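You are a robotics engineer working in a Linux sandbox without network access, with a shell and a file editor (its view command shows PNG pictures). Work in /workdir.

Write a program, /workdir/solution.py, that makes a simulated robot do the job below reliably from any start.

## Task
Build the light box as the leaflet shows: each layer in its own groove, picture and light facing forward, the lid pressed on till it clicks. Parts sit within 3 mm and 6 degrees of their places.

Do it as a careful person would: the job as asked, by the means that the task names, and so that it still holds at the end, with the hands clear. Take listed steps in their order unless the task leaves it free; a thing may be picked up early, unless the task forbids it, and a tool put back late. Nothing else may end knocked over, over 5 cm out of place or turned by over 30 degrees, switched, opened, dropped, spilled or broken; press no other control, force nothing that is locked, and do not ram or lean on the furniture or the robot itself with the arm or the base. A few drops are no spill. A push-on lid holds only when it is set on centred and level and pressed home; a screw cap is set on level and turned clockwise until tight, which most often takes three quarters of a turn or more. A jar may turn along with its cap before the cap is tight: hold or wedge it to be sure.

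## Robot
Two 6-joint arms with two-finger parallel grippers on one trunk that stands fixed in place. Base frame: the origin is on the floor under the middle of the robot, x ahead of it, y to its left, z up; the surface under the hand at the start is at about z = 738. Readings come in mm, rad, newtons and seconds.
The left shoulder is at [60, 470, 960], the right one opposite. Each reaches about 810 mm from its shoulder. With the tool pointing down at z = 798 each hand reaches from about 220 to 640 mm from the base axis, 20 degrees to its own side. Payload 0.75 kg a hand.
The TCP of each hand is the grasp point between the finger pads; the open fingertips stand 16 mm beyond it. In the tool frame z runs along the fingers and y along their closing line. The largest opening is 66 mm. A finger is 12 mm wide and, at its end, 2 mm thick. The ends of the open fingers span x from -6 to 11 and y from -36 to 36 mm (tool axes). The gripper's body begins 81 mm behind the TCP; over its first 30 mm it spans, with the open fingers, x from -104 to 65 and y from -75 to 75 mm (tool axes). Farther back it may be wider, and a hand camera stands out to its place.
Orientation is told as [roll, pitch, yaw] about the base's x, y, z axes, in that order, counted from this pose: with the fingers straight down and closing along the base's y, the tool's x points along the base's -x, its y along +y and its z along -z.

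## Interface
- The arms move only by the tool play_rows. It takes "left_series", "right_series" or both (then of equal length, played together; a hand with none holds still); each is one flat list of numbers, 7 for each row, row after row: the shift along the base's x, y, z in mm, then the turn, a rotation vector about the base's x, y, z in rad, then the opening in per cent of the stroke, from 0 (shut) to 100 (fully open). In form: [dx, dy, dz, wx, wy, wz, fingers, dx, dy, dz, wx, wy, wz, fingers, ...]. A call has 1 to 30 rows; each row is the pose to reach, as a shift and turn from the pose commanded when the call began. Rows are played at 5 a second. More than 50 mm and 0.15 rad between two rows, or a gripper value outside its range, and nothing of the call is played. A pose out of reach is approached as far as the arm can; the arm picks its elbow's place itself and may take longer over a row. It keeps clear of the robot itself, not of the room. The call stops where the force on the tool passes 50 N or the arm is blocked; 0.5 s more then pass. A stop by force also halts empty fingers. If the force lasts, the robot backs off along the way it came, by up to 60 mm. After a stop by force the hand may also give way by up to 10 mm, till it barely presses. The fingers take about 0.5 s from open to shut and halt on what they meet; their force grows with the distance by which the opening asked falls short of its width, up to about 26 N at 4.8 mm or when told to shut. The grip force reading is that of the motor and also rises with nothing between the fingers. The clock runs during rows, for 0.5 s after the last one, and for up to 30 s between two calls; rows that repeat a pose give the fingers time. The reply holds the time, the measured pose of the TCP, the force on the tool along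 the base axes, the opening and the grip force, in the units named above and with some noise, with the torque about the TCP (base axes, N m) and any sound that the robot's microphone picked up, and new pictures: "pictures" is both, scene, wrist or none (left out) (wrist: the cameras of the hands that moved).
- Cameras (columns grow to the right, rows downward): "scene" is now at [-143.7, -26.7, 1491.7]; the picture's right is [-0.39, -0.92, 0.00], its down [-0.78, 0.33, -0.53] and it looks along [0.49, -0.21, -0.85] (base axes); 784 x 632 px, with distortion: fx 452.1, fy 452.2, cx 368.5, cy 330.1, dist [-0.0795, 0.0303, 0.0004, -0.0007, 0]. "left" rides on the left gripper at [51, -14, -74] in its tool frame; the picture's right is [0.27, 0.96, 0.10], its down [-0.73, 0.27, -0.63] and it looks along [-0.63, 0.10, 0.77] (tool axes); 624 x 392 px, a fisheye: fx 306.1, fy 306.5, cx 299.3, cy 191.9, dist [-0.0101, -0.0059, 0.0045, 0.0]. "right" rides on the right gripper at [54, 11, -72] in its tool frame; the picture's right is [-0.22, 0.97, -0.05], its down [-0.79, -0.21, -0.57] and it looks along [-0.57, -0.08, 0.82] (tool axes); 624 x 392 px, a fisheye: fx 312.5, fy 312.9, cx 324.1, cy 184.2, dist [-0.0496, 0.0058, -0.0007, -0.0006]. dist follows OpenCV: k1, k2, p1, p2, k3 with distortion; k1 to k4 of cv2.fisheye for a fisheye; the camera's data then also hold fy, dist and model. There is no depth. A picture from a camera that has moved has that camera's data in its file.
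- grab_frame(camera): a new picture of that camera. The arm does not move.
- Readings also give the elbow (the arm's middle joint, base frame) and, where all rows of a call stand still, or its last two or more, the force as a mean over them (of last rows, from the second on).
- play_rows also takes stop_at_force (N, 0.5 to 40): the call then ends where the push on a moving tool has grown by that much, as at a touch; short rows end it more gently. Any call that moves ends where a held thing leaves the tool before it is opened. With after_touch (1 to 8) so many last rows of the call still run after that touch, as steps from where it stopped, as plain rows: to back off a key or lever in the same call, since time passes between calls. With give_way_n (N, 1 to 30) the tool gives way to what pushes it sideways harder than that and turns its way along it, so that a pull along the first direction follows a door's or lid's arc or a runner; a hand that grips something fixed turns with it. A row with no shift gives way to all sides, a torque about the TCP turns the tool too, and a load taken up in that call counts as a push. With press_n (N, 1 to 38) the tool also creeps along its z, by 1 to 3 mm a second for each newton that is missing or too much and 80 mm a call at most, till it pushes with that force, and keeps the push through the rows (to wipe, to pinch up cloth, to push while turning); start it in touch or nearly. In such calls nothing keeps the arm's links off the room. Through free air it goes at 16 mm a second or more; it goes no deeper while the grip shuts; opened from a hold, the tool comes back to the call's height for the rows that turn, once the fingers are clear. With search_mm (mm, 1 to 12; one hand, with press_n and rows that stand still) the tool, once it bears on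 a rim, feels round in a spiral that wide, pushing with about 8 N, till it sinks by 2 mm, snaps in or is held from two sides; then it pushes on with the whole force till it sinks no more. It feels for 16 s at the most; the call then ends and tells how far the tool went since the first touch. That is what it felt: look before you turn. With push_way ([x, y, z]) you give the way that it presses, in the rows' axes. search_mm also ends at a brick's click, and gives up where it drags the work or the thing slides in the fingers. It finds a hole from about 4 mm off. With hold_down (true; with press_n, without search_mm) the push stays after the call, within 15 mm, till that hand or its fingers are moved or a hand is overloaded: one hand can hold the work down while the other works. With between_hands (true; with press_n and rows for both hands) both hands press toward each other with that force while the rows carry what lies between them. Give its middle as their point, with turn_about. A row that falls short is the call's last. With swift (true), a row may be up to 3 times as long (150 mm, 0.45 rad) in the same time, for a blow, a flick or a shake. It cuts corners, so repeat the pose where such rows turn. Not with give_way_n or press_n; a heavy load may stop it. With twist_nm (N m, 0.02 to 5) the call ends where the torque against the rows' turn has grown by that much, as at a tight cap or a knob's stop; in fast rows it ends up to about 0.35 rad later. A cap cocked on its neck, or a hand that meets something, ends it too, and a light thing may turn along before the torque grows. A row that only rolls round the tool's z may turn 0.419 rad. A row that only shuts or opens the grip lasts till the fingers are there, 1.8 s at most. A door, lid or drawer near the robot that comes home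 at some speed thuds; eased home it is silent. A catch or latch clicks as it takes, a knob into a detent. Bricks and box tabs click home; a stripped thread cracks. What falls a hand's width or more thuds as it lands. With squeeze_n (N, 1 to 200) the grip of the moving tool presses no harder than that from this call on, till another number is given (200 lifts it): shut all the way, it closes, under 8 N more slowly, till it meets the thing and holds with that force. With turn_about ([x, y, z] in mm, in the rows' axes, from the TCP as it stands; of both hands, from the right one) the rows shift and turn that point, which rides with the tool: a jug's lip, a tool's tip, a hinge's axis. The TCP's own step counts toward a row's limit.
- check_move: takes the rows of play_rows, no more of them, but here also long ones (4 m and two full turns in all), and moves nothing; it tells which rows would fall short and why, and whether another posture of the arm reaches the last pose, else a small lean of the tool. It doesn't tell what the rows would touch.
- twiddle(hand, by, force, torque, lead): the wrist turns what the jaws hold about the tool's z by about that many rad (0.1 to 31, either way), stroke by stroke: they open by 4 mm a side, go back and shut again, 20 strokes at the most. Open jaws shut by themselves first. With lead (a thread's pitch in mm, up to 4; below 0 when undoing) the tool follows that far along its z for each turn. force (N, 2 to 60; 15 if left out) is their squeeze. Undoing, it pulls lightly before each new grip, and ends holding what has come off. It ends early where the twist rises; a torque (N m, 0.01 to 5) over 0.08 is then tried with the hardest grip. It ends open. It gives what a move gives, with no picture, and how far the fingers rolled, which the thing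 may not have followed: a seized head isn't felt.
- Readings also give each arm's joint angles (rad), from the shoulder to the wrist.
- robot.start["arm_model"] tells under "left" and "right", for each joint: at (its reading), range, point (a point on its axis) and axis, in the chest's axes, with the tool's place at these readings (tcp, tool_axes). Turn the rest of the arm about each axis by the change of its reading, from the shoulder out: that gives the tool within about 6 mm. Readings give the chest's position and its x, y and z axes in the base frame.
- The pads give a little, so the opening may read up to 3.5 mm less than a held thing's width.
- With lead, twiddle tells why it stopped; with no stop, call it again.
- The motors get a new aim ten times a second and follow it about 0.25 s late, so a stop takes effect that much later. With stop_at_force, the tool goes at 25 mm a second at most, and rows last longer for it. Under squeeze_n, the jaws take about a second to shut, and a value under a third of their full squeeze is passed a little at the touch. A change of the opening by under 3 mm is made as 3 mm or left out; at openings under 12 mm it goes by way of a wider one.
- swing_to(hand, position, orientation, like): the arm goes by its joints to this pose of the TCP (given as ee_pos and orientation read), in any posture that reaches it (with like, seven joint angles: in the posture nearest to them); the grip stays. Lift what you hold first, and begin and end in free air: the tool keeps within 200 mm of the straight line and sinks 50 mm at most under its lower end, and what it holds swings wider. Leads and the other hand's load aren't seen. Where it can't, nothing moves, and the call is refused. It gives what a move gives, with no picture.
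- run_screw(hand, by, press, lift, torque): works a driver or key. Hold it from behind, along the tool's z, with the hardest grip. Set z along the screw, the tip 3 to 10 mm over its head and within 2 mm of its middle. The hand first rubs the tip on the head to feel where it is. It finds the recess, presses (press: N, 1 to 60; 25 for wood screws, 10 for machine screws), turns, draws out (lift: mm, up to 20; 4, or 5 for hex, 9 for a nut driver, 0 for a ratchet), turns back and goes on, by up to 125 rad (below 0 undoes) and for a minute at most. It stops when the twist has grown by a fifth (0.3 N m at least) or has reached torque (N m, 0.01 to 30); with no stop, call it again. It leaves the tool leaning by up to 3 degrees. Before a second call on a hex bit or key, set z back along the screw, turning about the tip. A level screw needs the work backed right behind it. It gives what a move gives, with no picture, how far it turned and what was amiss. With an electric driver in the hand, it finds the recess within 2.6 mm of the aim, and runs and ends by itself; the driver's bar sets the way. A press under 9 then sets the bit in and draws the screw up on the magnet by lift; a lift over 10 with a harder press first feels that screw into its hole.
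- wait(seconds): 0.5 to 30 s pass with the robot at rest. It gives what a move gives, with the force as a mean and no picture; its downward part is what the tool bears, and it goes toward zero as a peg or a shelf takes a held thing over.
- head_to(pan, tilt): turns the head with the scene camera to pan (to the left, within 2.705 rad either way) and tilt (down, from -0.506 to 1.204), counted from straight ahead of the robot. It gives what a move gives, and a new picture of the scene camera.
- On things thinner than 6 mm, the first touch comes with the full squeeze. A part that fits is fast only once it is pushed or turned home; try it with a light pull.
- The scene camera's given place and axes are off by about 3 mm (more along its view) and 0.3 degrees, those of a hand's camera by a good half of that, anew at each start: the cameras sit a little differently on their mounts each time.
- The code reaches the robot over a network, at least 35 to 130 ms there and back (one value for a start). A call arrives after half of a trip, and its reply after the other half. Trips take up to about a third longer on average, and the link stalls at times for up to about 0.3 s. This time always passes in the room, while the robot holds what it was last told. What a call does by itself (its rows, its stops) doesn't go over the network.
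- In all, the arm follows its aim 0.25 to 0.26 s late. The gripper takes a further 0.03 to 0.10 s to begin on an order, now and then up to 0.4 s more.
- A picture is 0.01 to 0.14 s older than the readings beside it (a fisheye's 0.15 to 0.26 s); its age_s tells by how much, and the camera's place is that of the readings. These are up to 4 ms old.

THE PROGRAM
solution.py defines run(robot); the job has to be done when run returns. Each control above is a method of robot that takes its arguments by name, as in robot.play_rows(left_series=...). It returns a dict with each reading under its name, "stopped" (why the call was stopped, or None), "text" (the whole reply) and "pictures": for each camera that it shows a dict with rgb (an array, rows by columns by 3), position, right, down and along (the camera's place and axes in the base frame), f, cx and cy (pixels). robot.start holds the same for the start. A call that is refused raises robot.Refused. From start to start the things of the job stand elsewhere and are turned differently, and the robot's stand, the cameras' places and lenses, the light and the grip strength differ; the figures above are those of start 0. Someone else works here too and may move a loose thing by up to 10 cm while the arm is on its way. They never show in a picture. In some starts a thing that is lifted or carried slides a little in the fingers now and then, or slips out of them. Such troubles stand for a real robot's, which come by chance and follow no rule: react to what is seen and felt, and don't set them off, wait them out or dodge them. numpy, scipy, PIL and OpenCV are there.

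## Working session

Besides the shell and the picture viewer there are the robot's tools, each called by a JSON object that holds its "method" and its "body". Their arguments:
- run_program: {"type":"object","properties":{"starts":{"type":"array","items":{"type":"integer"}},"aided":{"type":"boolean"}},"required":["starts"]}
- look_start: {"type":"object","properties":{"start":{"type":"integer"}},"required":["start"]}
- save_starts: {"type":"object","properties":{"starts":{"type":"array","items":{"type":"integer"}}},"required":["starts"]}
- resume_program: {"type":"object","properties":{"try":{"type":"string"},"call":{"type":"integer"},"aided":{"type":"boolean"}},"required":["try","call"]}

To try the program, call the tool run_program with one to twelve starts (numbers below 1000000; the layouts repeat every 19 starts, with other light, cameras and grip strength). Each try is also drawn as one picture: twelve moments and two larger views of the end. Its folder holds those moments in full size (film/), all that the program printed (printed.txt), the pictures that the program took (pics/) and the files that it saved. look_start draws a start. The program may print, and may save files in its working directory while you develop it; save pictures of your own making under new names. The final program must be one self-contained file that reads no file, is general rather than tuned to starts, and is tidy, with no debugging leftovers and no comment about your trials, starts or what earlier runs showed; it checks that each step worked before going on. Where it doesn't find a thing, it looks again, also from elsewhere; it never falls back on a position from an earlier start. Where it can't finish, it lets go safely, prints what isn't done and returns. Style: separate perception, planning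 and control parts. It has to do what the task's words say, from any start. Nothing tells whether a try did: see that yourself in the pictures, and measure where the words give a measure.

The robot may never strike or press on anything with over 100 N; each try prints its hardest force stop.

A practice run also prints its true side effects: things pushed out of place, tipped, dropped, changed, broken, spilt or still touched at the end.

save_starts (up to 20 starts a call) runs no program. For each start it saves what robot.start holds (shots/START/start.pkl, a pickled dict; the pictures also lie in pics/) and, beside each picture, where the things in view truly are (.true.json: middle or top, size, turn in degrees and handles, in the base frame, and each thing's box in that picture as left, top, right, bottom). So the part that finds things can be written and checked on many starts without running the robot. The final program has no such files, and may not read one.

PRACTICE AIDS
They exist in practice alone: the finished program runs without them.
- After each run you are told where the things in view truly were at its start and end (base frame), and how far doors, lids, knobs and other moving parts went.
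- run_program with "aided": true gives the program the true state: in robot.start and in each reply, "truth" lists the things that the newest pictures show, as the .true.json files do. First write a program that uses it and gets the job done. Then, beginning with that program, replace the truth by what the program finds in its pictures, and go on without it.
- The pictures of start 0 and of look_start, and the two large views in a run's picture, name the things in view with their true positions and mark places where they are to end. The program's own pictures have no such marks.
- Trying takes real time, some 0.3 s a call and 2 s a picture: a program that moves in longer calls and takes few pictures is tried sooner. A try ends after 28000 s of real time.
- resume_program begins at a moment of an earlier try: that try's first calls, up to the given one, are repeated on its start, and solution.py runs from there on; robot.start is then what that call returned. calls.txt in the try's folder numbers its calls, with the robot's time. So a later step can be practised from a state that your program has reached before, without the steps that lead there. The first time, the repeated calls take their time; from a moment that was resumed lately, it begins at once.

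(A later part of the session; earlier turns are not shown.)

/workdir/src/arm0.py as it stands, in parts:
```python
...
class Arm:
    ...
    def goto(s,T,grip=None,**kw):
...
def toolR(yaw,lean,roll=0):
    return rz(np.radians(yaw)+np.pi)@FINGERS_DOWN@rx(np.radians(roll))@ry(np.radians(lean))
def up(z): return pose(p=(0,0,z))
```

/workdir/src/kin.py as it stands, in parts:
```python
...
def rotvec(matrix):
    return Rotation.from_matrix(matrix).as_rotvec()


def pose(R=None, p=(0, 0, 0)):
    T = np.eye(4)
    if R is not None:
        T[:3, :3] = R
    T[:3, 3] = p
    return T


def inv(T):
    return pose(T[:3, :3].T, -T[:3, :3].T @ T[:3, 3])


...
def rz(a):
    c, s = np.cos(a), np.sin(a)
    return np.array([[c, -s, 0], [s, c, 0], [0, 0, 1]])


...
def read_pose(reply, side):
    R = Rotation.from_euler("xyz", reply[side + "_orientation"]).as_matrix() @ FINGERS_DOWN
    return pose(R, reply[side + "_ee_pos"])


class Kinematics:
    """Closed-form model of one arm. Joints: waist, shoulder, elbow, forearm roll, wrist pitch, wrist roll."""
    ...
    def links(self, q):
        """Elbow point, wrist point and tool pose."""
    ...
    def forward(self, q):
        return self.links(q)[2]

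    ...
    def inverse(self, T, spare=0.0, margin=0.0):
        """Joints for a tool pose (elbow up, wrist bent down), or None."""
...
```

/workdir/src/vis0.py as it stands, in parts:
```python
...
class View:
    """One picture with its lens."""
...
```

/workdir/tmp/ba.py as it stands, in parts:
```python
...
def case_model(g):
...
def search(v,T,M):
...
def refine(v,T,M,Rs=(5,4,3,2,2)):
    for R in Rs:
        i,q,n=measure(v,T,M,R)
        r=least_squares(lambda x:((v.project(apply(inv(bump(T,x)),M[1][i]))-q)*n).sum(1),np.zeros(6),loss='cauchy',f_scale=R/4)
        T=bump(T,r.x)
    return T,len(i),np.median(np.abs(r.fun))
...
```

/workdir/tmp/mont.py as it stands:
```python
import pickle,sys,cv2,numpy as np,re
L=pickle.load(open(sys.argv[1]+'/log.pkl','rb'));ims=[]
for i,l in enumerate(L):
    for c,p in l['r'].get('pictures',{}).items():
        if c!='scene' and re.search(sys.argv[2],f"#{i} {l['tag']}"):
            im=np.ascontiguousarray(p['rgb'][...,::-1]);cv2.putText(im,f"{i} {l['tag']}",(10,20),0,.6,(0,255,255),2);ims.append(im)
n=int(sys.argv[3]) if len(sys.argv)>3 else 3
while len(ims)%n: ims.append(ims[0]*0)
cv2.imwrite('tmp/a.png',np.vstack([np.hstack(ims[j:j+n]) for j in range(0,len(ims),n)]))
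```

View /workdir/tmp/a.png

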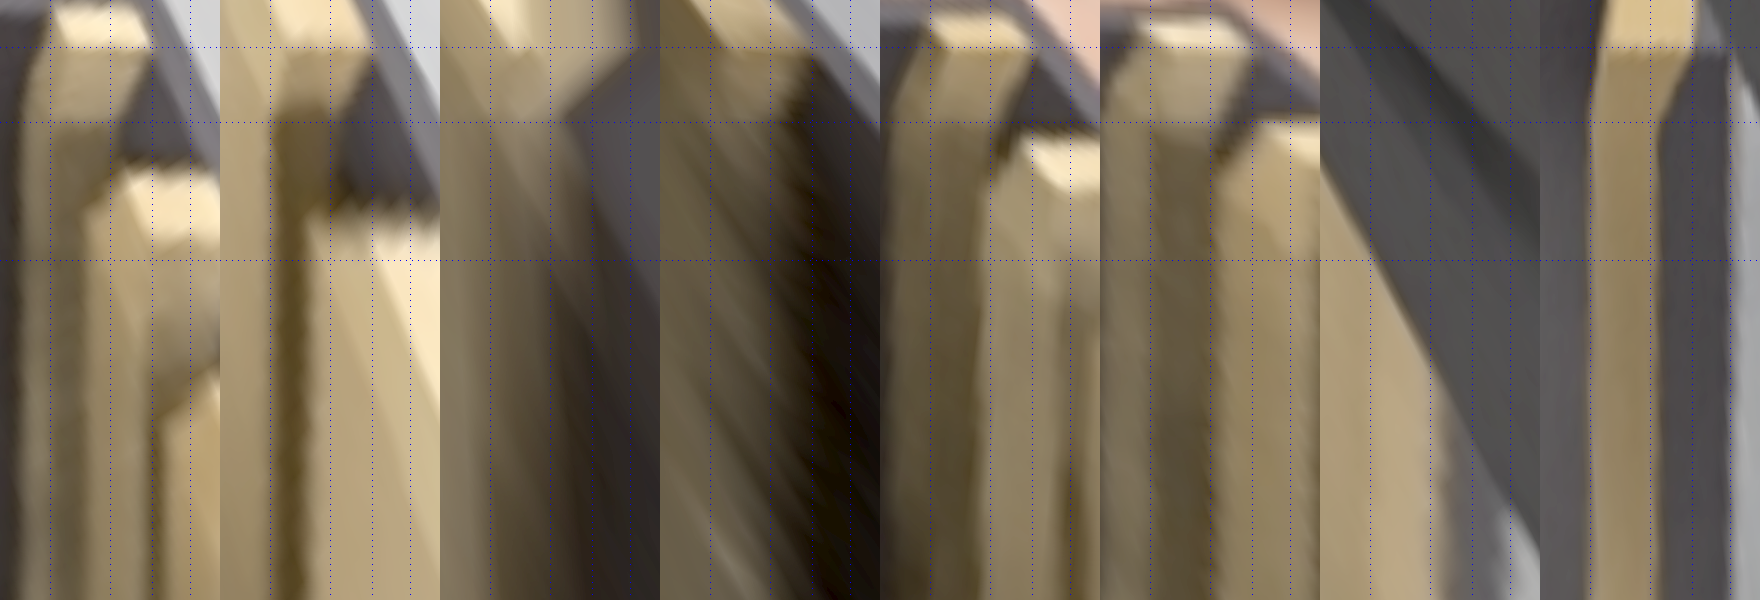

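{"method": "run_program", "body": {"starts": [0], "aided": true}}

```text
start 0: the program ran to its end; ended at 110 s after 66 calls; force stops 1, the hardest at 59 N; side effects: none; picture: runs/005_start0/film.png
truly, at the start (base frame, mm): fir tree layer middle [327.0, -45.0, 797.0], turned -104.0 degrees; light panel middle [515.0, -53.0, 797.0], turned 81.0 degrees; stag layer middle [452.0, 41.0, 797.0], turned -105.0 degrees; hill layer middle [435.0, -448.0, 797.0], turned -105.0 degrees; clear pane middle [237.0, -397.0, 797.0], turned -105.0 degrees; night sky layer middle [304.0, -532.0, 797.0], turned -105.0 degrees; light box lid middle [278.0, -233.0, 761.0], turned 84.0 degrees; light box case middle [408.0, -254.0, 803.0], turned -105.0 degrees; light box leaflet middle [634.0, -509.0, 875.0], turned -99.0 degrees; grey project board middle [366.0, -243.0, 751.0], turned -105.0 degrees; hand wheel middle [646.0, 620.0, 774.0], turned 167.0 degrees; top plate middle [620.0, 481.0, 760.0], turned -105.0 degrees; press parts board middle [699.0, 523.0, 756.0], turned -105.0 degrees; black thumb nut middle [730.0, 594.0, 754.0], turned -105.0 degrees; pressure block middle [711.0, 394.0, 758.0], turned -63.0 degrees
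truly, at the end (base frame, mm): fir tree layer middle [328.0, -44.0, 797.0], turned -104.0 degrees; light panel middle [517.0, -52.0, 797.0], turned 81.0 degrees; stag layer middle [454.0, 42.0, 797.0], turned -105.0 degrees; hill layer middle [414.0, -254.0, 807.0], turned -105.0 degrees; clear pane middle [382.0, -244.0, 807.0], turned -105.0 degrees; night sky layer middle [305.0, -531.0, 797.0], turned -105.0 degrees; light box lid middle [411.0, -251.0, 873.0], turned 83.0 degrees; light box case middle [410.0, -252.0, 803.0], turned -105.0 degrees; grey project board middle [368.0, -242.0, 751.0], turned -105.0 degrees; light box leaflet middle [634.0, -509.0, 875.0], turned -99.0 degrees; blue t-shirt middle [752.0, -44.0, 770.0], its own corners (two of the hem, then the upper outer ends) [[674.0, -29.0, 740.0], [746.0, -38.0, 740.0], [775.0, -151.0, 740.0], [718.0, 44.0, 740.0]], the middle of its top edge [827.0, -86.0, 743.0], 21% lying open
[ -7  14  -8 -10   8  -6] F [-10  -2   0] g 21.4 25.8 
42  e [-1.1  0.9 -2.5] dq [-2 -3 10 -2 -2 -1] F [-6 13  6] g 66.0 0.0 
44  e [-1.9  3.5 -0.5] dq [  9  -3  11  13 -12   0] F [-11  -2   1] g 21.4 26.4 
45  e [-1.7 -0.6 -0.8] dq [-2  3 -1  4  5 -1] F [-4 14  7] g 66.0 0.0 
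47  e [ 1.8 -2.   1.1] dq [-9  3 -7  2 12 -4] F [11  4  1] g 21.4 26.0 
48  e [-0.2  0.4 -1.1] dq [-2  2  0 -6  3  0] F [-5 14  8] g 66.0 0.1 
50  e [ 0.6 -0.7 -2. ] dq [ 1  7 -5  2  3  0] F [  5 -13 -10] g 66.0 0.1 
51  e [-0.5  2.3  5.8] dq [  4 -12  -3   1   5   4] F [0 1 6] g 21.4 26.3 
52  e [ 0.8 -2.4  2. ] dq [ -8  -8   6   8  -4 -17] F [-10  -7  15] g 21.4 26.1 
{'name': 'light box lid', 'centre': [409.0, -259.0, 885.0], 'size': [159.0, 93.0, 29.0], 'yaw': 84.0, 'tilt': 8, 'foot_top_z': [859.0, 910.0]}
55 down114 e [-1.4  1.7 -3.7] dq [ 7  8  1 -1 -6  6] F [-6 -4  8] g 21.4 25.7 
56 down111 e [-1.4  1.7 -0.7] dq [ 7  2 -2 -8  2 15] F [-10  -2   8] g 21.4 26.2 
57 down108 e [0.7 1.1 2.2] dq [-2 -2 -3 10  4 -6] F [-3  0 13] g 21.4 26.0 
58 down105 e [1.  1.2 5.1] dq [-2 -8 -6  4  9  3] F [-4 -4 19] g 21.4 26.0 
59 down102 e [1.4 1.7 7.9] dq [  0 -15  -7   0  10   8] F [-7 -8 31] g 21.4 25.5 
60 down98 e [ 3.1  2.9 11.3] dq [  1 -23  -5  11   1  -2] F [ -9 -10  43] g 21.4 25.7 
61 down94 e [ 3.2  3.8 15.9] dq [  2 -34  -7   9   7   4] F [0 0 0] g 21.4 26.2 ['stops so far: 1, the hardest at 59 N', 'stopped in row 4 (right hand): the force on the tool passed its limit at 59 N (the readings are from after the stop); the commanded pose is now the measured one']
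62 down90 e [ 5.   3.9 20.1] dq [  2 -42 -10   4   8   9] F [-7 -3 22] g 21.4 25.9 ['stops so far: 1, the hardest at 59 N']
{'name': 'light box lid', 'centre': [414.0, -252.0, 873.0], 'size': [159.0, 93.0, 29.0], 'yaw': 83.0, 'tilt': 0, 'foot_top_z': [859.0, 888.0]} {'name': 'light box case', 'centre': [410.0, -252.0, 803.0], 'size': [150.0, 84.0, 112.0], 'yaw': -105.0, 'tilt': 0, 'foot_top_z': [747.0, 859.0]}
64 open e [ 0.6 -0.3  0.7] dq [-2  0 -2 -1  3  5] F [-4 -1 -1] g 46.2 0.1 ['stops so far: 1, the hardest at 59 N']
65  e [  4.8  -2.6 -15.2] dq [ -5  41  -6 -13  -9  -8] F [ 1  1 -8] g 46.2 0.0 ['stops so far: 1, the hardest at 59 N']
{'name': 'light box lid', 'centre': [411.0, -251.0, 873.0], 'size': [159.0, 93.0, 29.0], 'yaw': 83.0, 'tilt': 0, 'foot_top_z': [859.0, 888.0]} {'name': 'light box case', 'centre': [410.0, -252.0, 803.0], 'size': [150.0, 84.0, 112.0], 'yaw': -105.0, 'tilt': 0, 'foot_top_z': [747.0, 859.0]}
```

```bash
cd /workdir; d=runs/005_start0; sed -e "s/'size': \[[^]]*\], //g; s/, 'box': \[[^]]*\]//g; s/'name': //g; s/\.0\([],]\)/\1/g; s/  */ /g; s/dq \[[^]]*\]//" $d/printed.txt | sed -n '9,34p' | grep -v settle | cut -c1-330; python3 tmp/mont.py $d 'obs$|lid (over|held|lifted|under|hover|obs d)'
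```

```text
{'hill layer', 'centre': [413, -259, 918], 'yaw': -104, 'tilt': 1, 'foot_top_z': [867, 968]}
13 down104 e [-0.7 -0.5 0.1]  F [ 1 -1 6] g 1.9 25.3 
14 down96 e [0.1 1.5 1.5]  F [-1 1 5] g 1.9 25.8 
15 down10 e [-0.2 2.1 1.2]  F [3 2 7] g 1.9 26.0 
16 open e [-0.6 0.5 -0.2]  F [1 0 0] g 13.0 0.2 
17 up e [ 0.5 -4.1 -4.1]  F [ 2 2 -9] g 13.0 0.1 
18 over e [ 3. -1.6 1.2]  F [12 -1 -4] g 40.0 0.0 
19 at e [-0.3 0.6 12.5]  F [1 1 8] g 26.0 0.0 ["right hand out of reach, approached as far as the arm can: row 5 (row 5: the arm would meet the robot's body; short by 5.0 mm and 0.0 rad)"]
20 close e [-0.4 0.1 -0.7]  F [-5 2 8] g 1.2 25.9 
21 lift e [-0.9 -0.5 3.4]  F [ 4 -1 -7] g 1.2 25.9 
22 carry e [ 0.1 -2.2 -5.7]  F [-10 -5 -1] g 1.2 26.1 
23 hover e [0.6 2.3 2.1]  F [ 0 -1 5] g 1.2 26.3 
{'clear pane', 'centre': [379, -245, 909], 'yaw': -104, 'tilt': 1, 'foot_top_z': [858, 959]}
27 down104 e [0.7 0.2 1.2]  F [-1 1 5] g 1.2 25.8 
28 down96 e [-0.1 -0.7 -0.5]  F [0 1 6] g 1.2 26.3 
29 down10 e [-0.4 2.2 3.2]  F [-1 -1 12] g 1.2 25.6 
30 open e [-0.4 -0.7 -0.3]  F [-3 -1 -2] g 13.0 0.2 
31 up e [-0.5 -2.5 -4.8]  F [ 2 2 -9] g 13.0 0.0 
32 e [0.8 0.4 4.3]  F [10 5 -2] g 65.7 0.0 
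33 e [-0.9 -0.1 -3.8]  F [2 1 7] g 65.7 0.1 
35 e [ 1.4 0.1 -0.1]  F [-1 -1 6] g 45.9 0.1 
36 close e [ 0.7 -0.2 -0.5]  F [-4 0 5] g 21.4 26.0 
38 lift e [-3.2 -0.2 1.5]  F [ 2 1 -10] g 21.4 26.2 
41 e [ 2.3 -1.6 -3. ]  F [-10 -2 0] g 21.4 25.8 
42 e [-1.1 0.9 -2.5]  F [-6 13 6] g 66.0 0.0 
44 e [-1.9 3.5 -0.5]  F [-11 -2 1] g 21.4 26.4 
```

View /workdir/tmp/a.png

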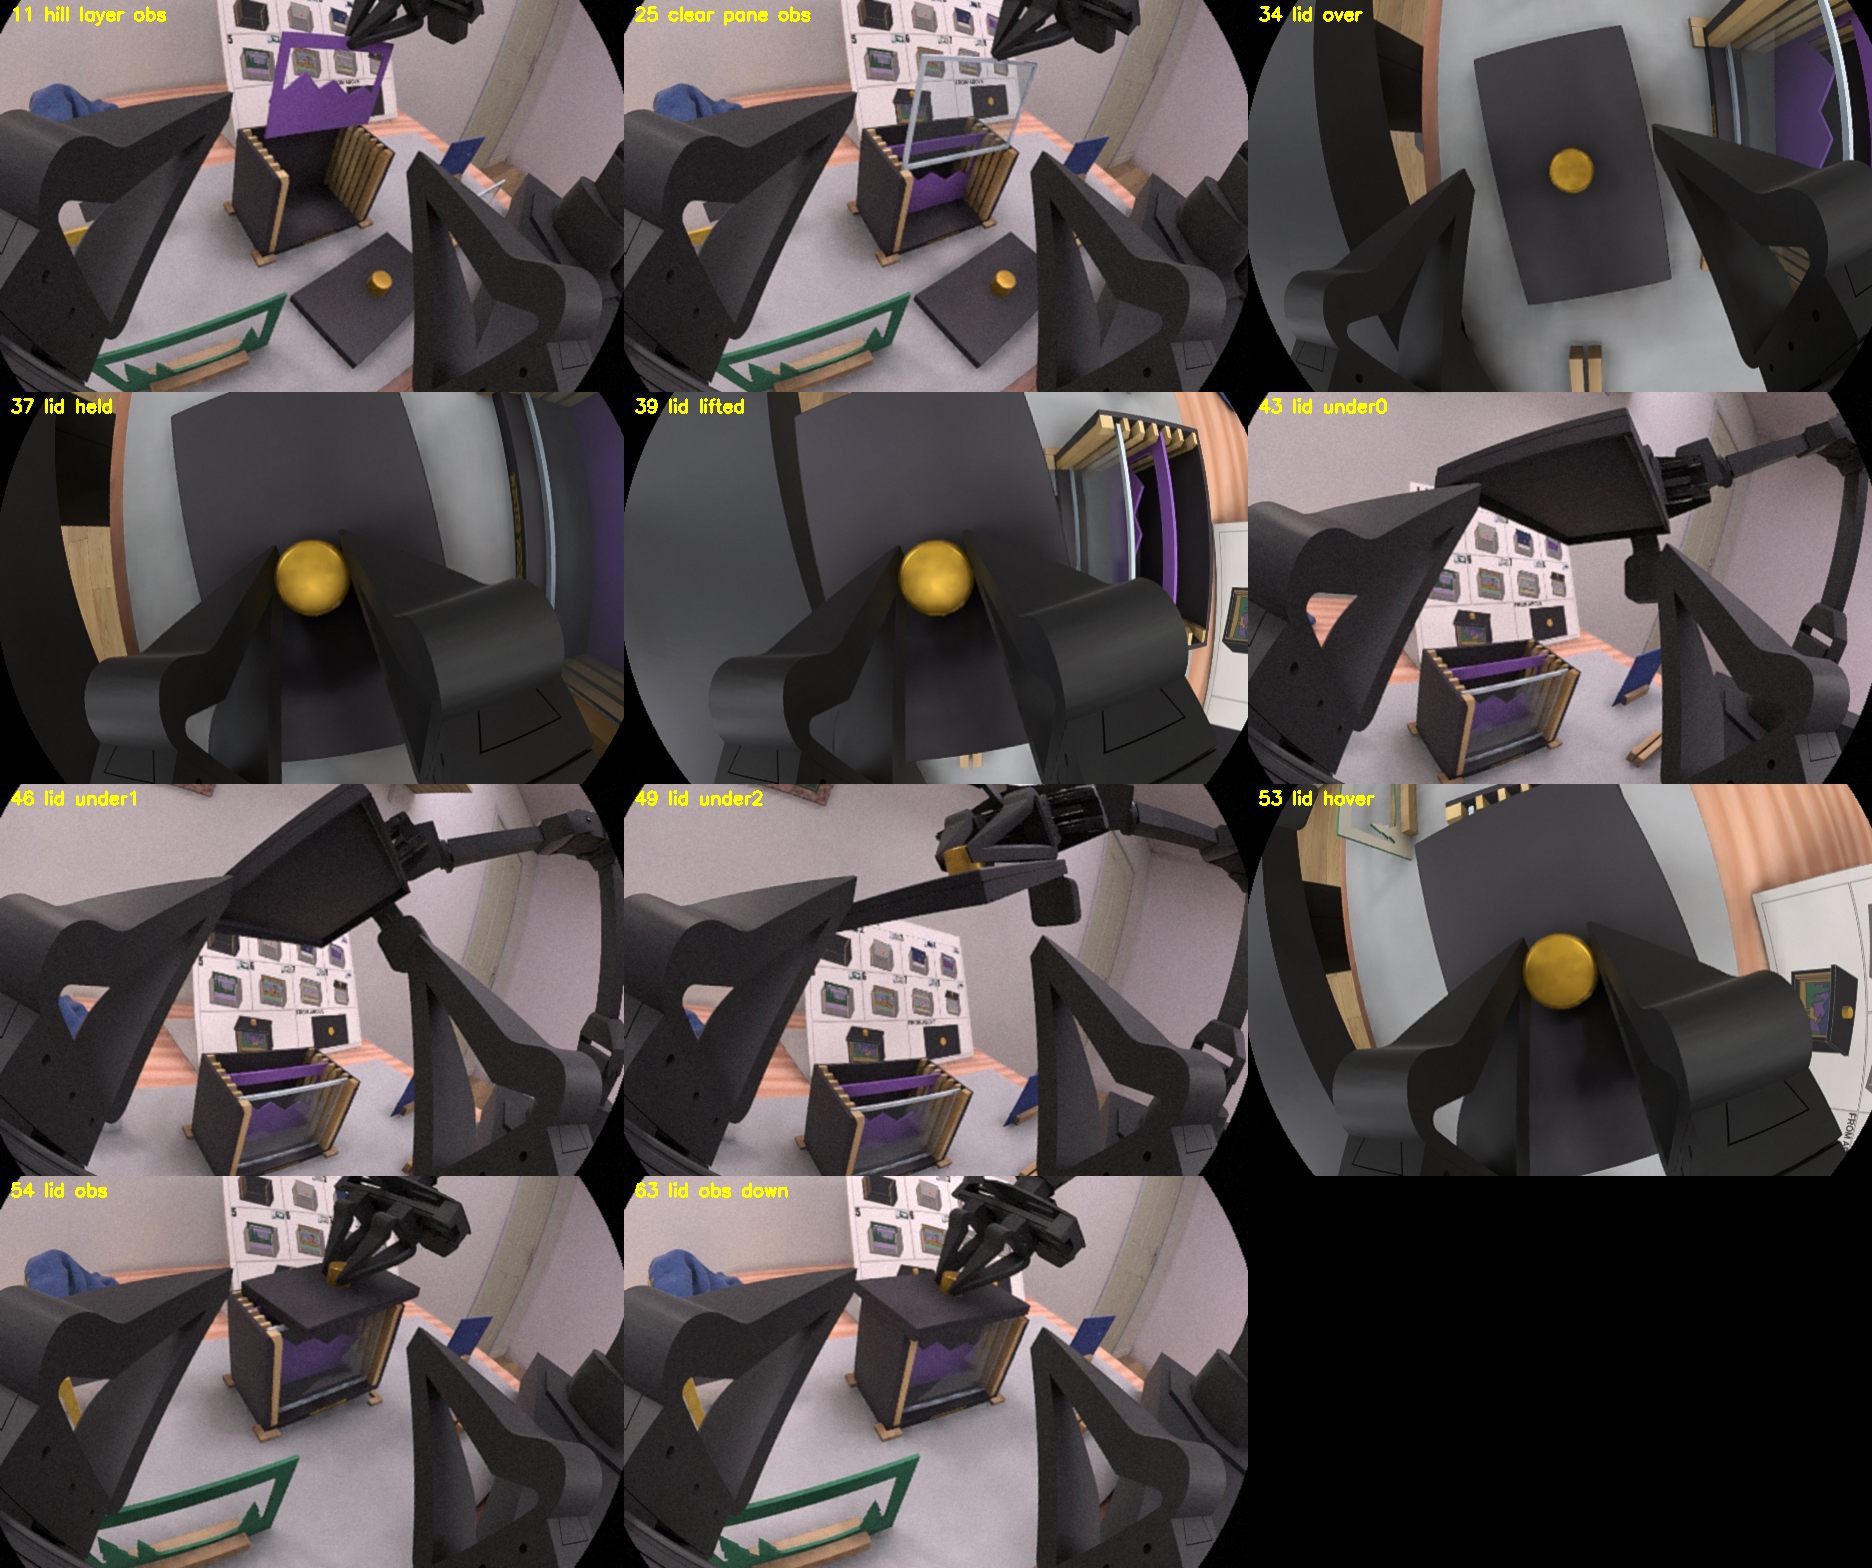

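```bash
cd /workdir
python3 -c "
import pickle,cv2,numpy as np
L=pickle.load(open('runs/005_start0/log.pkl','rb'))
def crop(i,x0,y0,w,h,k):
    im=L[i]['r']['pictures']['left']['rgb'][y0:y0+h,x0:x0+w].mean(2).astype(np.float32)
    im=cv2.GaussianBlur(im,(0,0),.6)
    return np.clip((cv2.resize(im,None,fx=k,fy=k,interpolation=cv2.INTER_CUBIC)-10)*3.5,0,255)
cv2.imwrite('tmp/a.png',np.vstack([np.hstack([crop(43,200,5,250,150,3),crop(46,200,5,250,150,3)]),np.hstack([crop(49,220,30,250,150,3),crop(54,200,70,250,150,3)])]))
"
cat > src/run5.py <<'E'
def run(robot):
    A=Arm(robot,'right');out=[]
    def chk(T):
        T0=A.kin.forward(A.aim);ser=[]
        for U in (up(150)@T,T): ser+=[*(U[:3,3]-T0[:3,3]),*rotvec(U[:3,:3]@T0[:3,:3].T),A.grip]
        return robot.check_move(right_series=[float(x) for x in ser])
    A.goto(pose(toolR(75,35),(300,-380,1000)),30)
    r=chk(pose(toolR(75,35),(300,-380,850)));print(r.keys(),r['text'])
    r=chk(pose(toolR(75,35),(200,-380,850)));print(r['text'])
    for y,yaw,lean in ((-417,75,35),(-397,75,10),(-377,75,-20),(-150,90,35),(-150,90,0)):
        line=[]
        for z in (850,780):
            lo,hi=140,330
            for i in range(6):
                x=(lo+hi)/2
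                if 'body' in chk(pose(toolR(yaw,lean),(x,y,z)))['text']: lo=x
                else: hi=x
            line.append(hi)
        print(y,yaw,lean,line)
E
cat src/kin.py src/vis0.py src/arm0.py src/run5.py > solution.py
```

```text
[ WARN:0@0.024] global loadsave.cpp:1063 imwrite_ Unsupported depth image for selected encoder is fallbacked to CV_8U.
```

View /workdir/tmp/a.png

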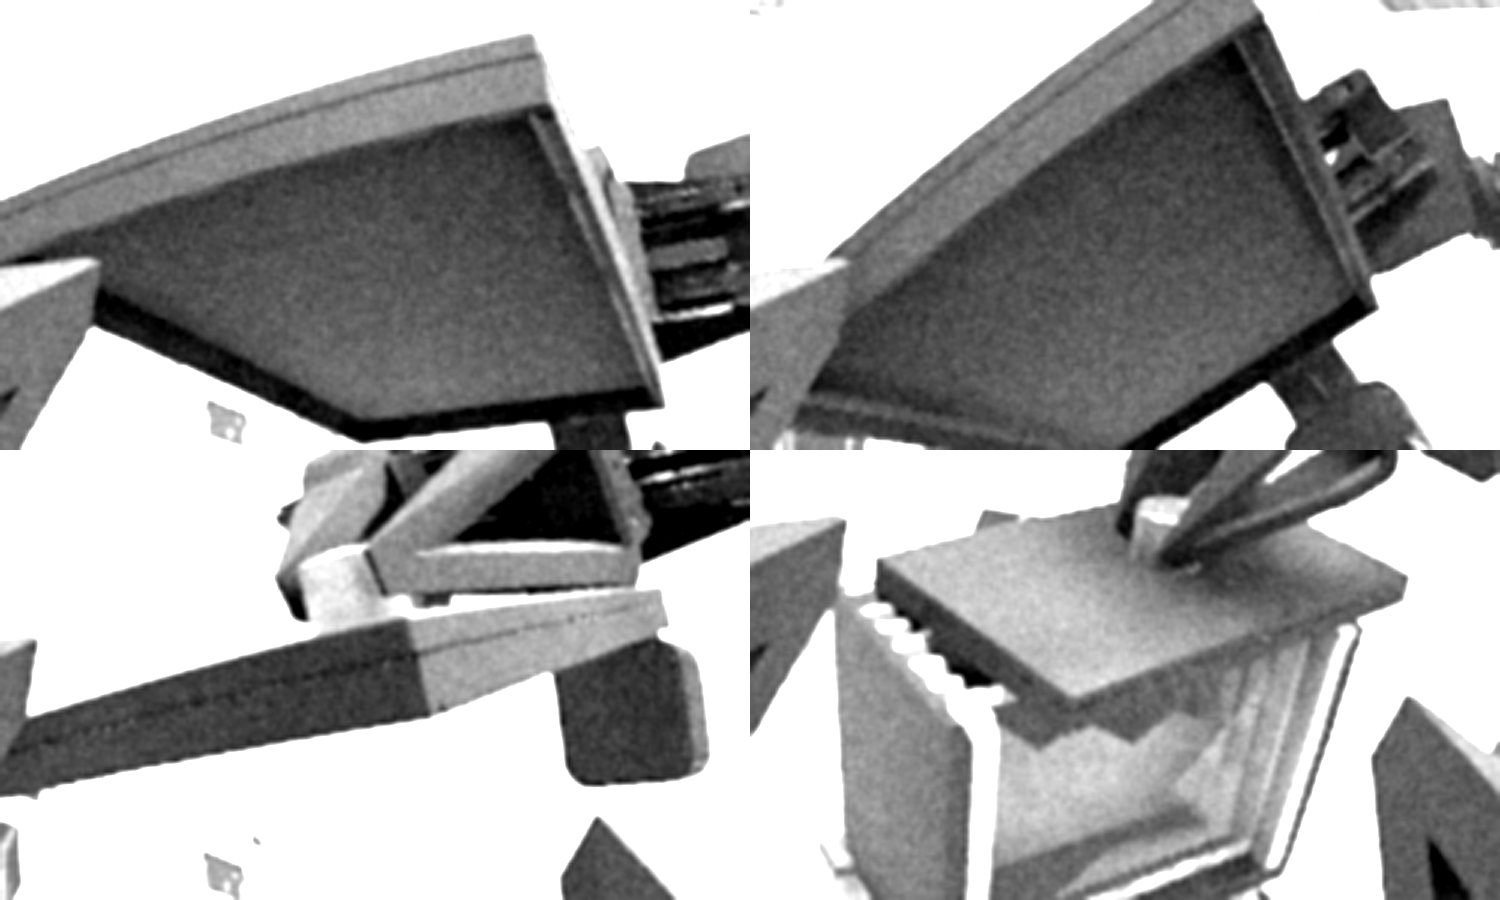

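{"method": "run_program", "body": {"starts": [0], "aided": true}}

```text
start 0: the program ran to its end; ended at 12 s after 63 calls; force stops 0; side effects: none; picture: runs/006_start0/film.png
truly, at the start (base frame, mm): fir tree layer middle [327.0, -45.0, 797.0], turned -104.0 degrees; light panel middle [515.0, -53.0, 797.0], turned 81.0 degrees; stag layer middle [452.0, 41.0, 797.0], turned -105.0 degrees; hill layer middle [435.0, -448.0, 797.0], turned -105.0 degrees; clear pane middle [237.0, -397.0, 797.0], turned -105.0 degrees; night sky layer middle [304.0, -532.0, 797.0], turned -105.0 degrees; light box lid middle [278.0, -233.0, 761.0], turned 84.0 degrees; light box case middle [408.0, -254.0, 803.0], turned -105.0 degrees; light box leaflet middle [634.0, -509.0, 875.0], turned -99.0 degrees; grey project board middle [366.0, -243.0, 751.0], turned -105.0 degrees; hand wheel middle [646.0, 620.0, 774.0], turned 167.0 degrees; top plate middle [620.0, 481.0, 760.0], turned -105.0 degrees; press parts board middle [699.0, 523.0, 756.0], turned -105.0 degrees; black thumb nut middle [730.0, 594.0, 754.0], turned -105.0 degrees; pressure block middle [711.0, 394.0, 758.0], turned -63.0 degrees
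truly, at the end (base frame, mm): fir tree layer middle [327.0, -45.0, 797.0], turned -104.0 degrees; light panel middle [515.0, -53.0, 797.0], turned 81.0 degrees; stag layer middle [452.0, 41.0, 797.0], turned -105.0 degrees; hill layer middle [435.0, -448.0, 797.0], turned -105.0 degrees; clear pane middle [237.0, -397.0, 797.0], turned -105.0 degrees; night sky layer middle [304.0, -532.0, 797.0], turned -105.0 degrees; light box lid middle [278.0, -233.0, 761.0], turned 84.0 degrees; light box case middle [408.0, -254.0, 803.0], turned -105.0 degrees; grey project board middle [366.0, -243.0, 751.0], turned -105.0 degrees; hand wheel middle [646.0, 620.0, 774.0], turned 167.0 degrees; top plate middle [620.0, 481.0, 760.0], turned -105.0 degrees; light box leaflet middle [634.0, -509.0, 875.0], turned -99.0 degrees; press parts board middle [699.0, 523.0, 756.0], turned -105.0 degrees; black thumb nut middle [730.0, 594.0, 754.0], turned -105.0 degrees; pressure block middle [711.0, 394.0, 758.0], turned -63.0 degrees
0  e [ 0.  -0.5  3.4] dq [  3 -15  -3  -7  -3   6] F [10 -1  1] g 19.2 0.1 
dict_keys(['stopped', 'text', 'every row is in reach', 'truth', 'pictures']) every row is in reach
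right hand would fall short: row 2 (row 2: the arm would meet the robot's body; short by 44.0 mm and 0.0 rad; no clear posture reaches the last pose from here; it does with the tool turned by [-0.14, 0.192, 0.105] rad about the base axes)
-417 75 35 [240.9375, 267.65625]
-397 75 10 [202.34375, 246.875]
-377 75 -20 [190.46875, 214.21875]
-150 90 35 [190.46875, 255.78125]
-150 90 0 [190.46875, 214.21875]
```

```bash
cd /workdir
cat > tmp/t5.py <<'E'
exec(open('tmp/ba.py').read().split("if __name__")[0])
g={'W': 75.0, 'D': 41.77, 'H': 110.98, 't': 3.78, 'tb': 3.48, 'ri': 62.89, 'ri2': 61.09, 'rh': 111.38, 'tap': 7.67, 'g0': -29.68, 'pitch': 11.45, 'op': 7.83, 'gw': 3.1, 'gp': 29.53, 'opp': 11.24, 'gwp': 6.51, 'fl': 8.67, 'rf': -42.08, 'rb': 38.16}
L=pickle.load(open('runs/002_start0/log.pkl','rb'));C=pose(rz(np.radians(-15)),(408,-253.5,747));M=case_model(g)
k=Kinematics(L[0]['r'],'right');Q=[];E=[]
for i in [2,3,4,5,6,7,10,11,12,13,15,16,17,18,19,24]:
    v=View(L[i]['r']['pictures']['right']);T,n,e=refine(v,search(v,inv(C)@v.told,M),M)
    Rd=read_pose(L[i]['r'],'right');D=inv(Rd)@C@T@inv(v.told)@Rd
    Q.append(k.inverse(Rd));E.append(np.r_[rotvec(D[:3,:3])*200,D[:3,3]])
    print(i,Q[-1],(inv(Rd)@v.told)[:3,3])
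def jt(q):
    T=k.forward(q);J=np.zeros((6,6))
    for j in range(6):
        D=inv(T)@k.forward(q+np.eye(6)[j]*1e-5);J[:,j]=np.r_[rotvec(D[:3,:3])*200,D[:3,3]]/1e-5
    return J
def grav(q):
    def en(q):
        e,w,T=k.links(q);return 1.0*e[2]+0.6*w[2]+0.8*(w[2]+T[2,2]*90)
    return np.array([(en(q+np.eye(6)[j]*1e-5)-en(q))/1e-5 for j in range(6)])/np.array([1,700,400,70,70,1])
def feats(q):
    T=k.forward(q);R=T[:3,:3];J=jt(q);p=T[:3,3]-k.shoulder
    B=np.zeros((6,6));B[:3,:3]=R.T*200;B[3:,:3]=R.T@np.cross(np.eye(3),p).T;B[3:,3:]=R.T*300
    return dict(off=J,flex=J*grav(q),base=B,tool=np.eye(6)*200)
y=np.concatenate(E)
for use in (['off'],['off','flex'],['off','tool'],['off','base'],['off','tool','base'],['off','flex','tool','base']):
    A=np.vstack([np.hstack([feats(q)[u] for u in use]) for q in Q])*.015
    x=np.linalg.solve(A.T@A/.09+np.eye(A.shape[1]),A.T@y/.09)
    print(use,(y-A@x).reshape(-1,6).std(0),(x*15).round(0))
print('tracking')
for run in ('004','005'):
  L=pickle.load(open(f'runs/{run}_start0/log.pkl','rb'))
  D=[l for l in L[:137 if run=='004' else 51] if 'aim' in l and l['side']=='right']
  if run=='005': D=[l for l in L[:19] if 'aim' in l and l['side']=='right']
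  q=np.array([l['q'] for l in D]);a=np.array([l['aim'] for l in D]);G=np.array([grav(x) for x in q])
  for j in range(6):
    dq=np.diff(q[:,j]);m=np.abs(dq)>.003;e=(q-a)[1:,j][m]*1000;X=np.stack([np.ones(m.sum()),np.sign(dq[m]),G[1:,j][m],np.sign(dq[m])*(np.abs(dq[m])>.05)],1)
    c=np.linalg.lstsq(X,e,rcond=1e-3)[0];print(run,j,m.sum(),c,(e-X@c).std().round(1))
E
python3 tmp/t5.py
```

```text
2 [0.33 0.01 1.98 0.63 0.9  1.82] [ 55.19  11.75 -71.68]
3 [0.25 0.07 2.14 0.77 0.78 1.56] [ 55.42  12.08 -71.91]
4 [0.43 0.15 1.95 0.34 0.85 2.07] [ 55.5   11.97 -72.04]
5 [0.42 0.2  2.   0.74 0.69 1.73] [ 55.12  11.93 -72.01]
6 [ 0.59 -0.12  2.39  0.59  0.28  1.8 ] [ 55.43  12.12 -71.86]
7 [0.19 0.38 1.69 0.73 1.2  1.81] [ 55.41  12.   -72.04]
10 [ 0.79  0.1   1.99 -0.67  0.9  -1.71] [ 55.27  12.08 -72.35]
11 [ 1.14  0.17  2.27 -1.3   1.06 -0.81] [ 55.43  11.98 -71.81]
12 [ 1.38  0.3   2.3  -1.34  1.33 -0.57] [ 55.33  11.91 -72.04]
13 [ 1.01  0.01  2.79 -2.33  0.9  -0.29] [ 55.37  11.82 -72.17]
15 [ 1.13  0.47  1.81 -0.92  1.44 -0.82] [ 55.31  11.88 -72.15]
16 [ 0.63  0.42  1.45 -0.18  1.55 -0.66] [ 55.45  12.04 -71.8 ]
17 [ 0.59  0.41  1.62 -0.19  1.38 -0.67] [ 55.41  12.18 -72.07]
18 [0.52 0.35 1.54 0.04 1.42 0.25] [ 55.16  11.89 -72.27]
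19 [ 0.46  0.2   1.76 -0.21  1.42 -0.8 ] [ 55.47  12.05 -72.1 ]
24 [ 0.62 -0.08  2.42  0.77  0.5   1.82] [ 55.8   12.18 -72.13]
['off'] [0.84 0.8  0.47 0.36 0.55 0.6 ] [-10.  -6.   4.  21.   0.  -7.]
['off', 'flex'] [0.63 0.8  0.79 0.39 0.58 0.62] [-10.  -2.   4.  21.   3.  -7.   0.   4.   2.  -9.  -3.   0.]
['off', 'tool'] [0.52 0.47 0.34 0.34 0.26 0.65] [-10.  -0.   1.  21.   3.  -3.  -8.  -2.  -3.  -3.  -4. -12.]
['off', 'base'] [0.62 0.48 0.45 0.56 0.56 0.66] [-10.  -2.   2.  20.  -2. -13.  -3.   2. -10. -10.  11.   9.]
['off', 'tool', 'base'] [0.3  0.43 0.22 0.35 0.19 0.52] [ -7.  -4.   5.  21.   2.  -5.  -5.  -2.  -5.  -4.  -4. -13.  -1.  -1.  -7.   0.   8.  -1.]
['off', 'flex', 'tool', 'base'] [0.29 0.46 0.21 0.33 0.18 0.5 ] [ -7.  -2.   4.  21.   1.  -5.   0.  -0.  -3.  -4.  -1.   0.  -5.  -1.  -5.  -2.  -4. -13.   0.  -4.  -7.   1.   8.  -0.]
tracking
004 0 73 [-0.29 -2.48  0.   -1.63] 2.5
004 1 77 [ -1.76 -17.17 -20.29  -0.2 ] 5.6
004 2 85 [ -1.64  -5.71 -11.48  -1.16] 3.5
004 3 95 [  2.62  -1.2  -12.63  -0.76] 4.6
004 4 90 [-1.03 -2.4  -1.47 -2.11] 3.4
004 5 108 [-0.74 -0.41  0.   -2.5 ] 5.2
005 0 8 [ 0.79 -1.02  0.    0.92] 2.3
005 1 10 [  1.91 -17.   -16.3   -1.29] 1.9
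005 2 9 [ 6.38 -5.22 -2.37 -3.26] 1.7
005 3 10 [ 36.38  -3.88 -79.03  -2.4 ] 4.5
005 4 9 [ -1.23   1.6  -12.38  -6.71] 3.4
005 5 11 [-2.74 -0.42  0.   -1.34] 6.5
```

```bash
cd /workdir && cat > tmp/t6.py <<'E'
import pickle
exec(open('src/kin.py').read())
np.set_printoptions(precision=2,suppress=True,linewidth=200)
from scipy.optimize import least_squares
L=pickle.load(open('runs/004_start0/log.pkl','rb'));k=Kinematics(L[0]['r'],'right')
def grav(q):
    def en(q):
        e,w,T=k.links(q);return 1.0*e[2]+0.6*w[2]+0.8*(w[2]+T[2,2]*90)
    return np.array([(en(q+np.eye(6)[j]*1e-5)-en(q))/1e-5 for j in range(6)])/np.array([1,700,400,70,70,1])
D=[l for l in L[:137] if 'aim' in l]
q=np.array([l['q'] for l in D]);a=np.array([l['aim'] for l in D]);G=np.array([grav(x) for x in q])
def pred(x):
    c=a[1:]+(x[:6]+G[1:]*x[6:12])/1000;f=np.abs(x[12:])/1000
    return np.clip(q[:-1],c-f,c+f)
r=least_squares(lambda x:((pred(x)-q[1:])*1000).ravel(),np.r_[np.zeros(6),0,-20,-11,-10,-2,0,3,17,6,2,2,1],loss='soft_l1',f_scale=3)
print(r.x.reshape(3,6));R=r.fun.reshape(-1,6);print(R.std(0));print(np.corrcoef(R.T))
P=pred(r.x);X=np.array([np.r_[k.forward(u)[:3,3]-k.forward(v)[:3,3],rotvec(k.forward(u)[:3,:3]@k.forward(v)[:3,:3].T)*1000] for u,v in zip(q[1:],P)])
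print('cart',X.std(0),'auto',[round(np.corrcoef(X[1:,j],X[:-1,j])[0,1],2) for j in range(6)],[round(np.corrcoef(R[1:,j],R[:-1,j])[0,1],2) for j in range(6)])
for i in range(1,len(D)):
    if D[i]['tag'] in('','close'): print(D[i]['tag'],((a[i]-a[i-1])*1000).round(),((q[i]-q[i-1])*1000).round())
E
python3 tmp/t6.py
```

```text
[[  -0.22    1.48    0.6     2.12   -1.4    -1.11]
 [-126.35  -16.62   -9.34  -11.45   -1.14 -109.12]
 [   3.16   18.07    6.19    2.1     3.74    1.87]]
[2.35 3.99 3.12 4.25 3.34 5.13]
[[ 1.   -0.13 -0.08  0.07 -0.18  0.25]
 [-0.13  1.   -0.31  0.04  0.12 -0.22]
 [-0.08 -0.31  1.    0.32 -0.62 -0.26]
 [ 0.07  0.04  0.32  1.   -0.19 -0.74]
 [-0.18  0.12 -0.62 -0.19  1.    0.15]
 [ 0.25 -0.22 -0.26 -0.74  0.15  1.  ]]
cart [0.74 0.87 1.7  2.68 3.83 2.74] auto [np.float64(0.26), np.float64(0.29), np.float64(0.54), np.float64(0.43), np.float64(0.16), np.float64(0.22)] [np.float64(0.28), np.float64(0.36), np.float64(0.23), np.float64(0.07), np.float64(0.17), np.float64(0.14)]
close [0. 0. 0. 0. 0. 0.] [ 4. -1. -1. -6. -1.  5.]
 [0. 0. 0. 0. 0. 0.] [  3.   0.  -8. -13.   6.  14.]
close [0. 0. 0. 0. 0. 0.] [-1.  1. -1.  2. -3. -6.]
 [0. 0. 0. 0. 0. 0.] [  1.  -1.  -7. -10.   8.  10.]
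close [0. 0. 0. 0. 0. 0.] [ 4. -1. -0. -3. -7. 13.]
 [0. 0. 0. 0. 0. 0.] [-1. -5. -1.  0.  1. -5.]
close [0. 0. 0. 0. 0. 0.] [-1. -1.  1. -7.  3.  9.]
```

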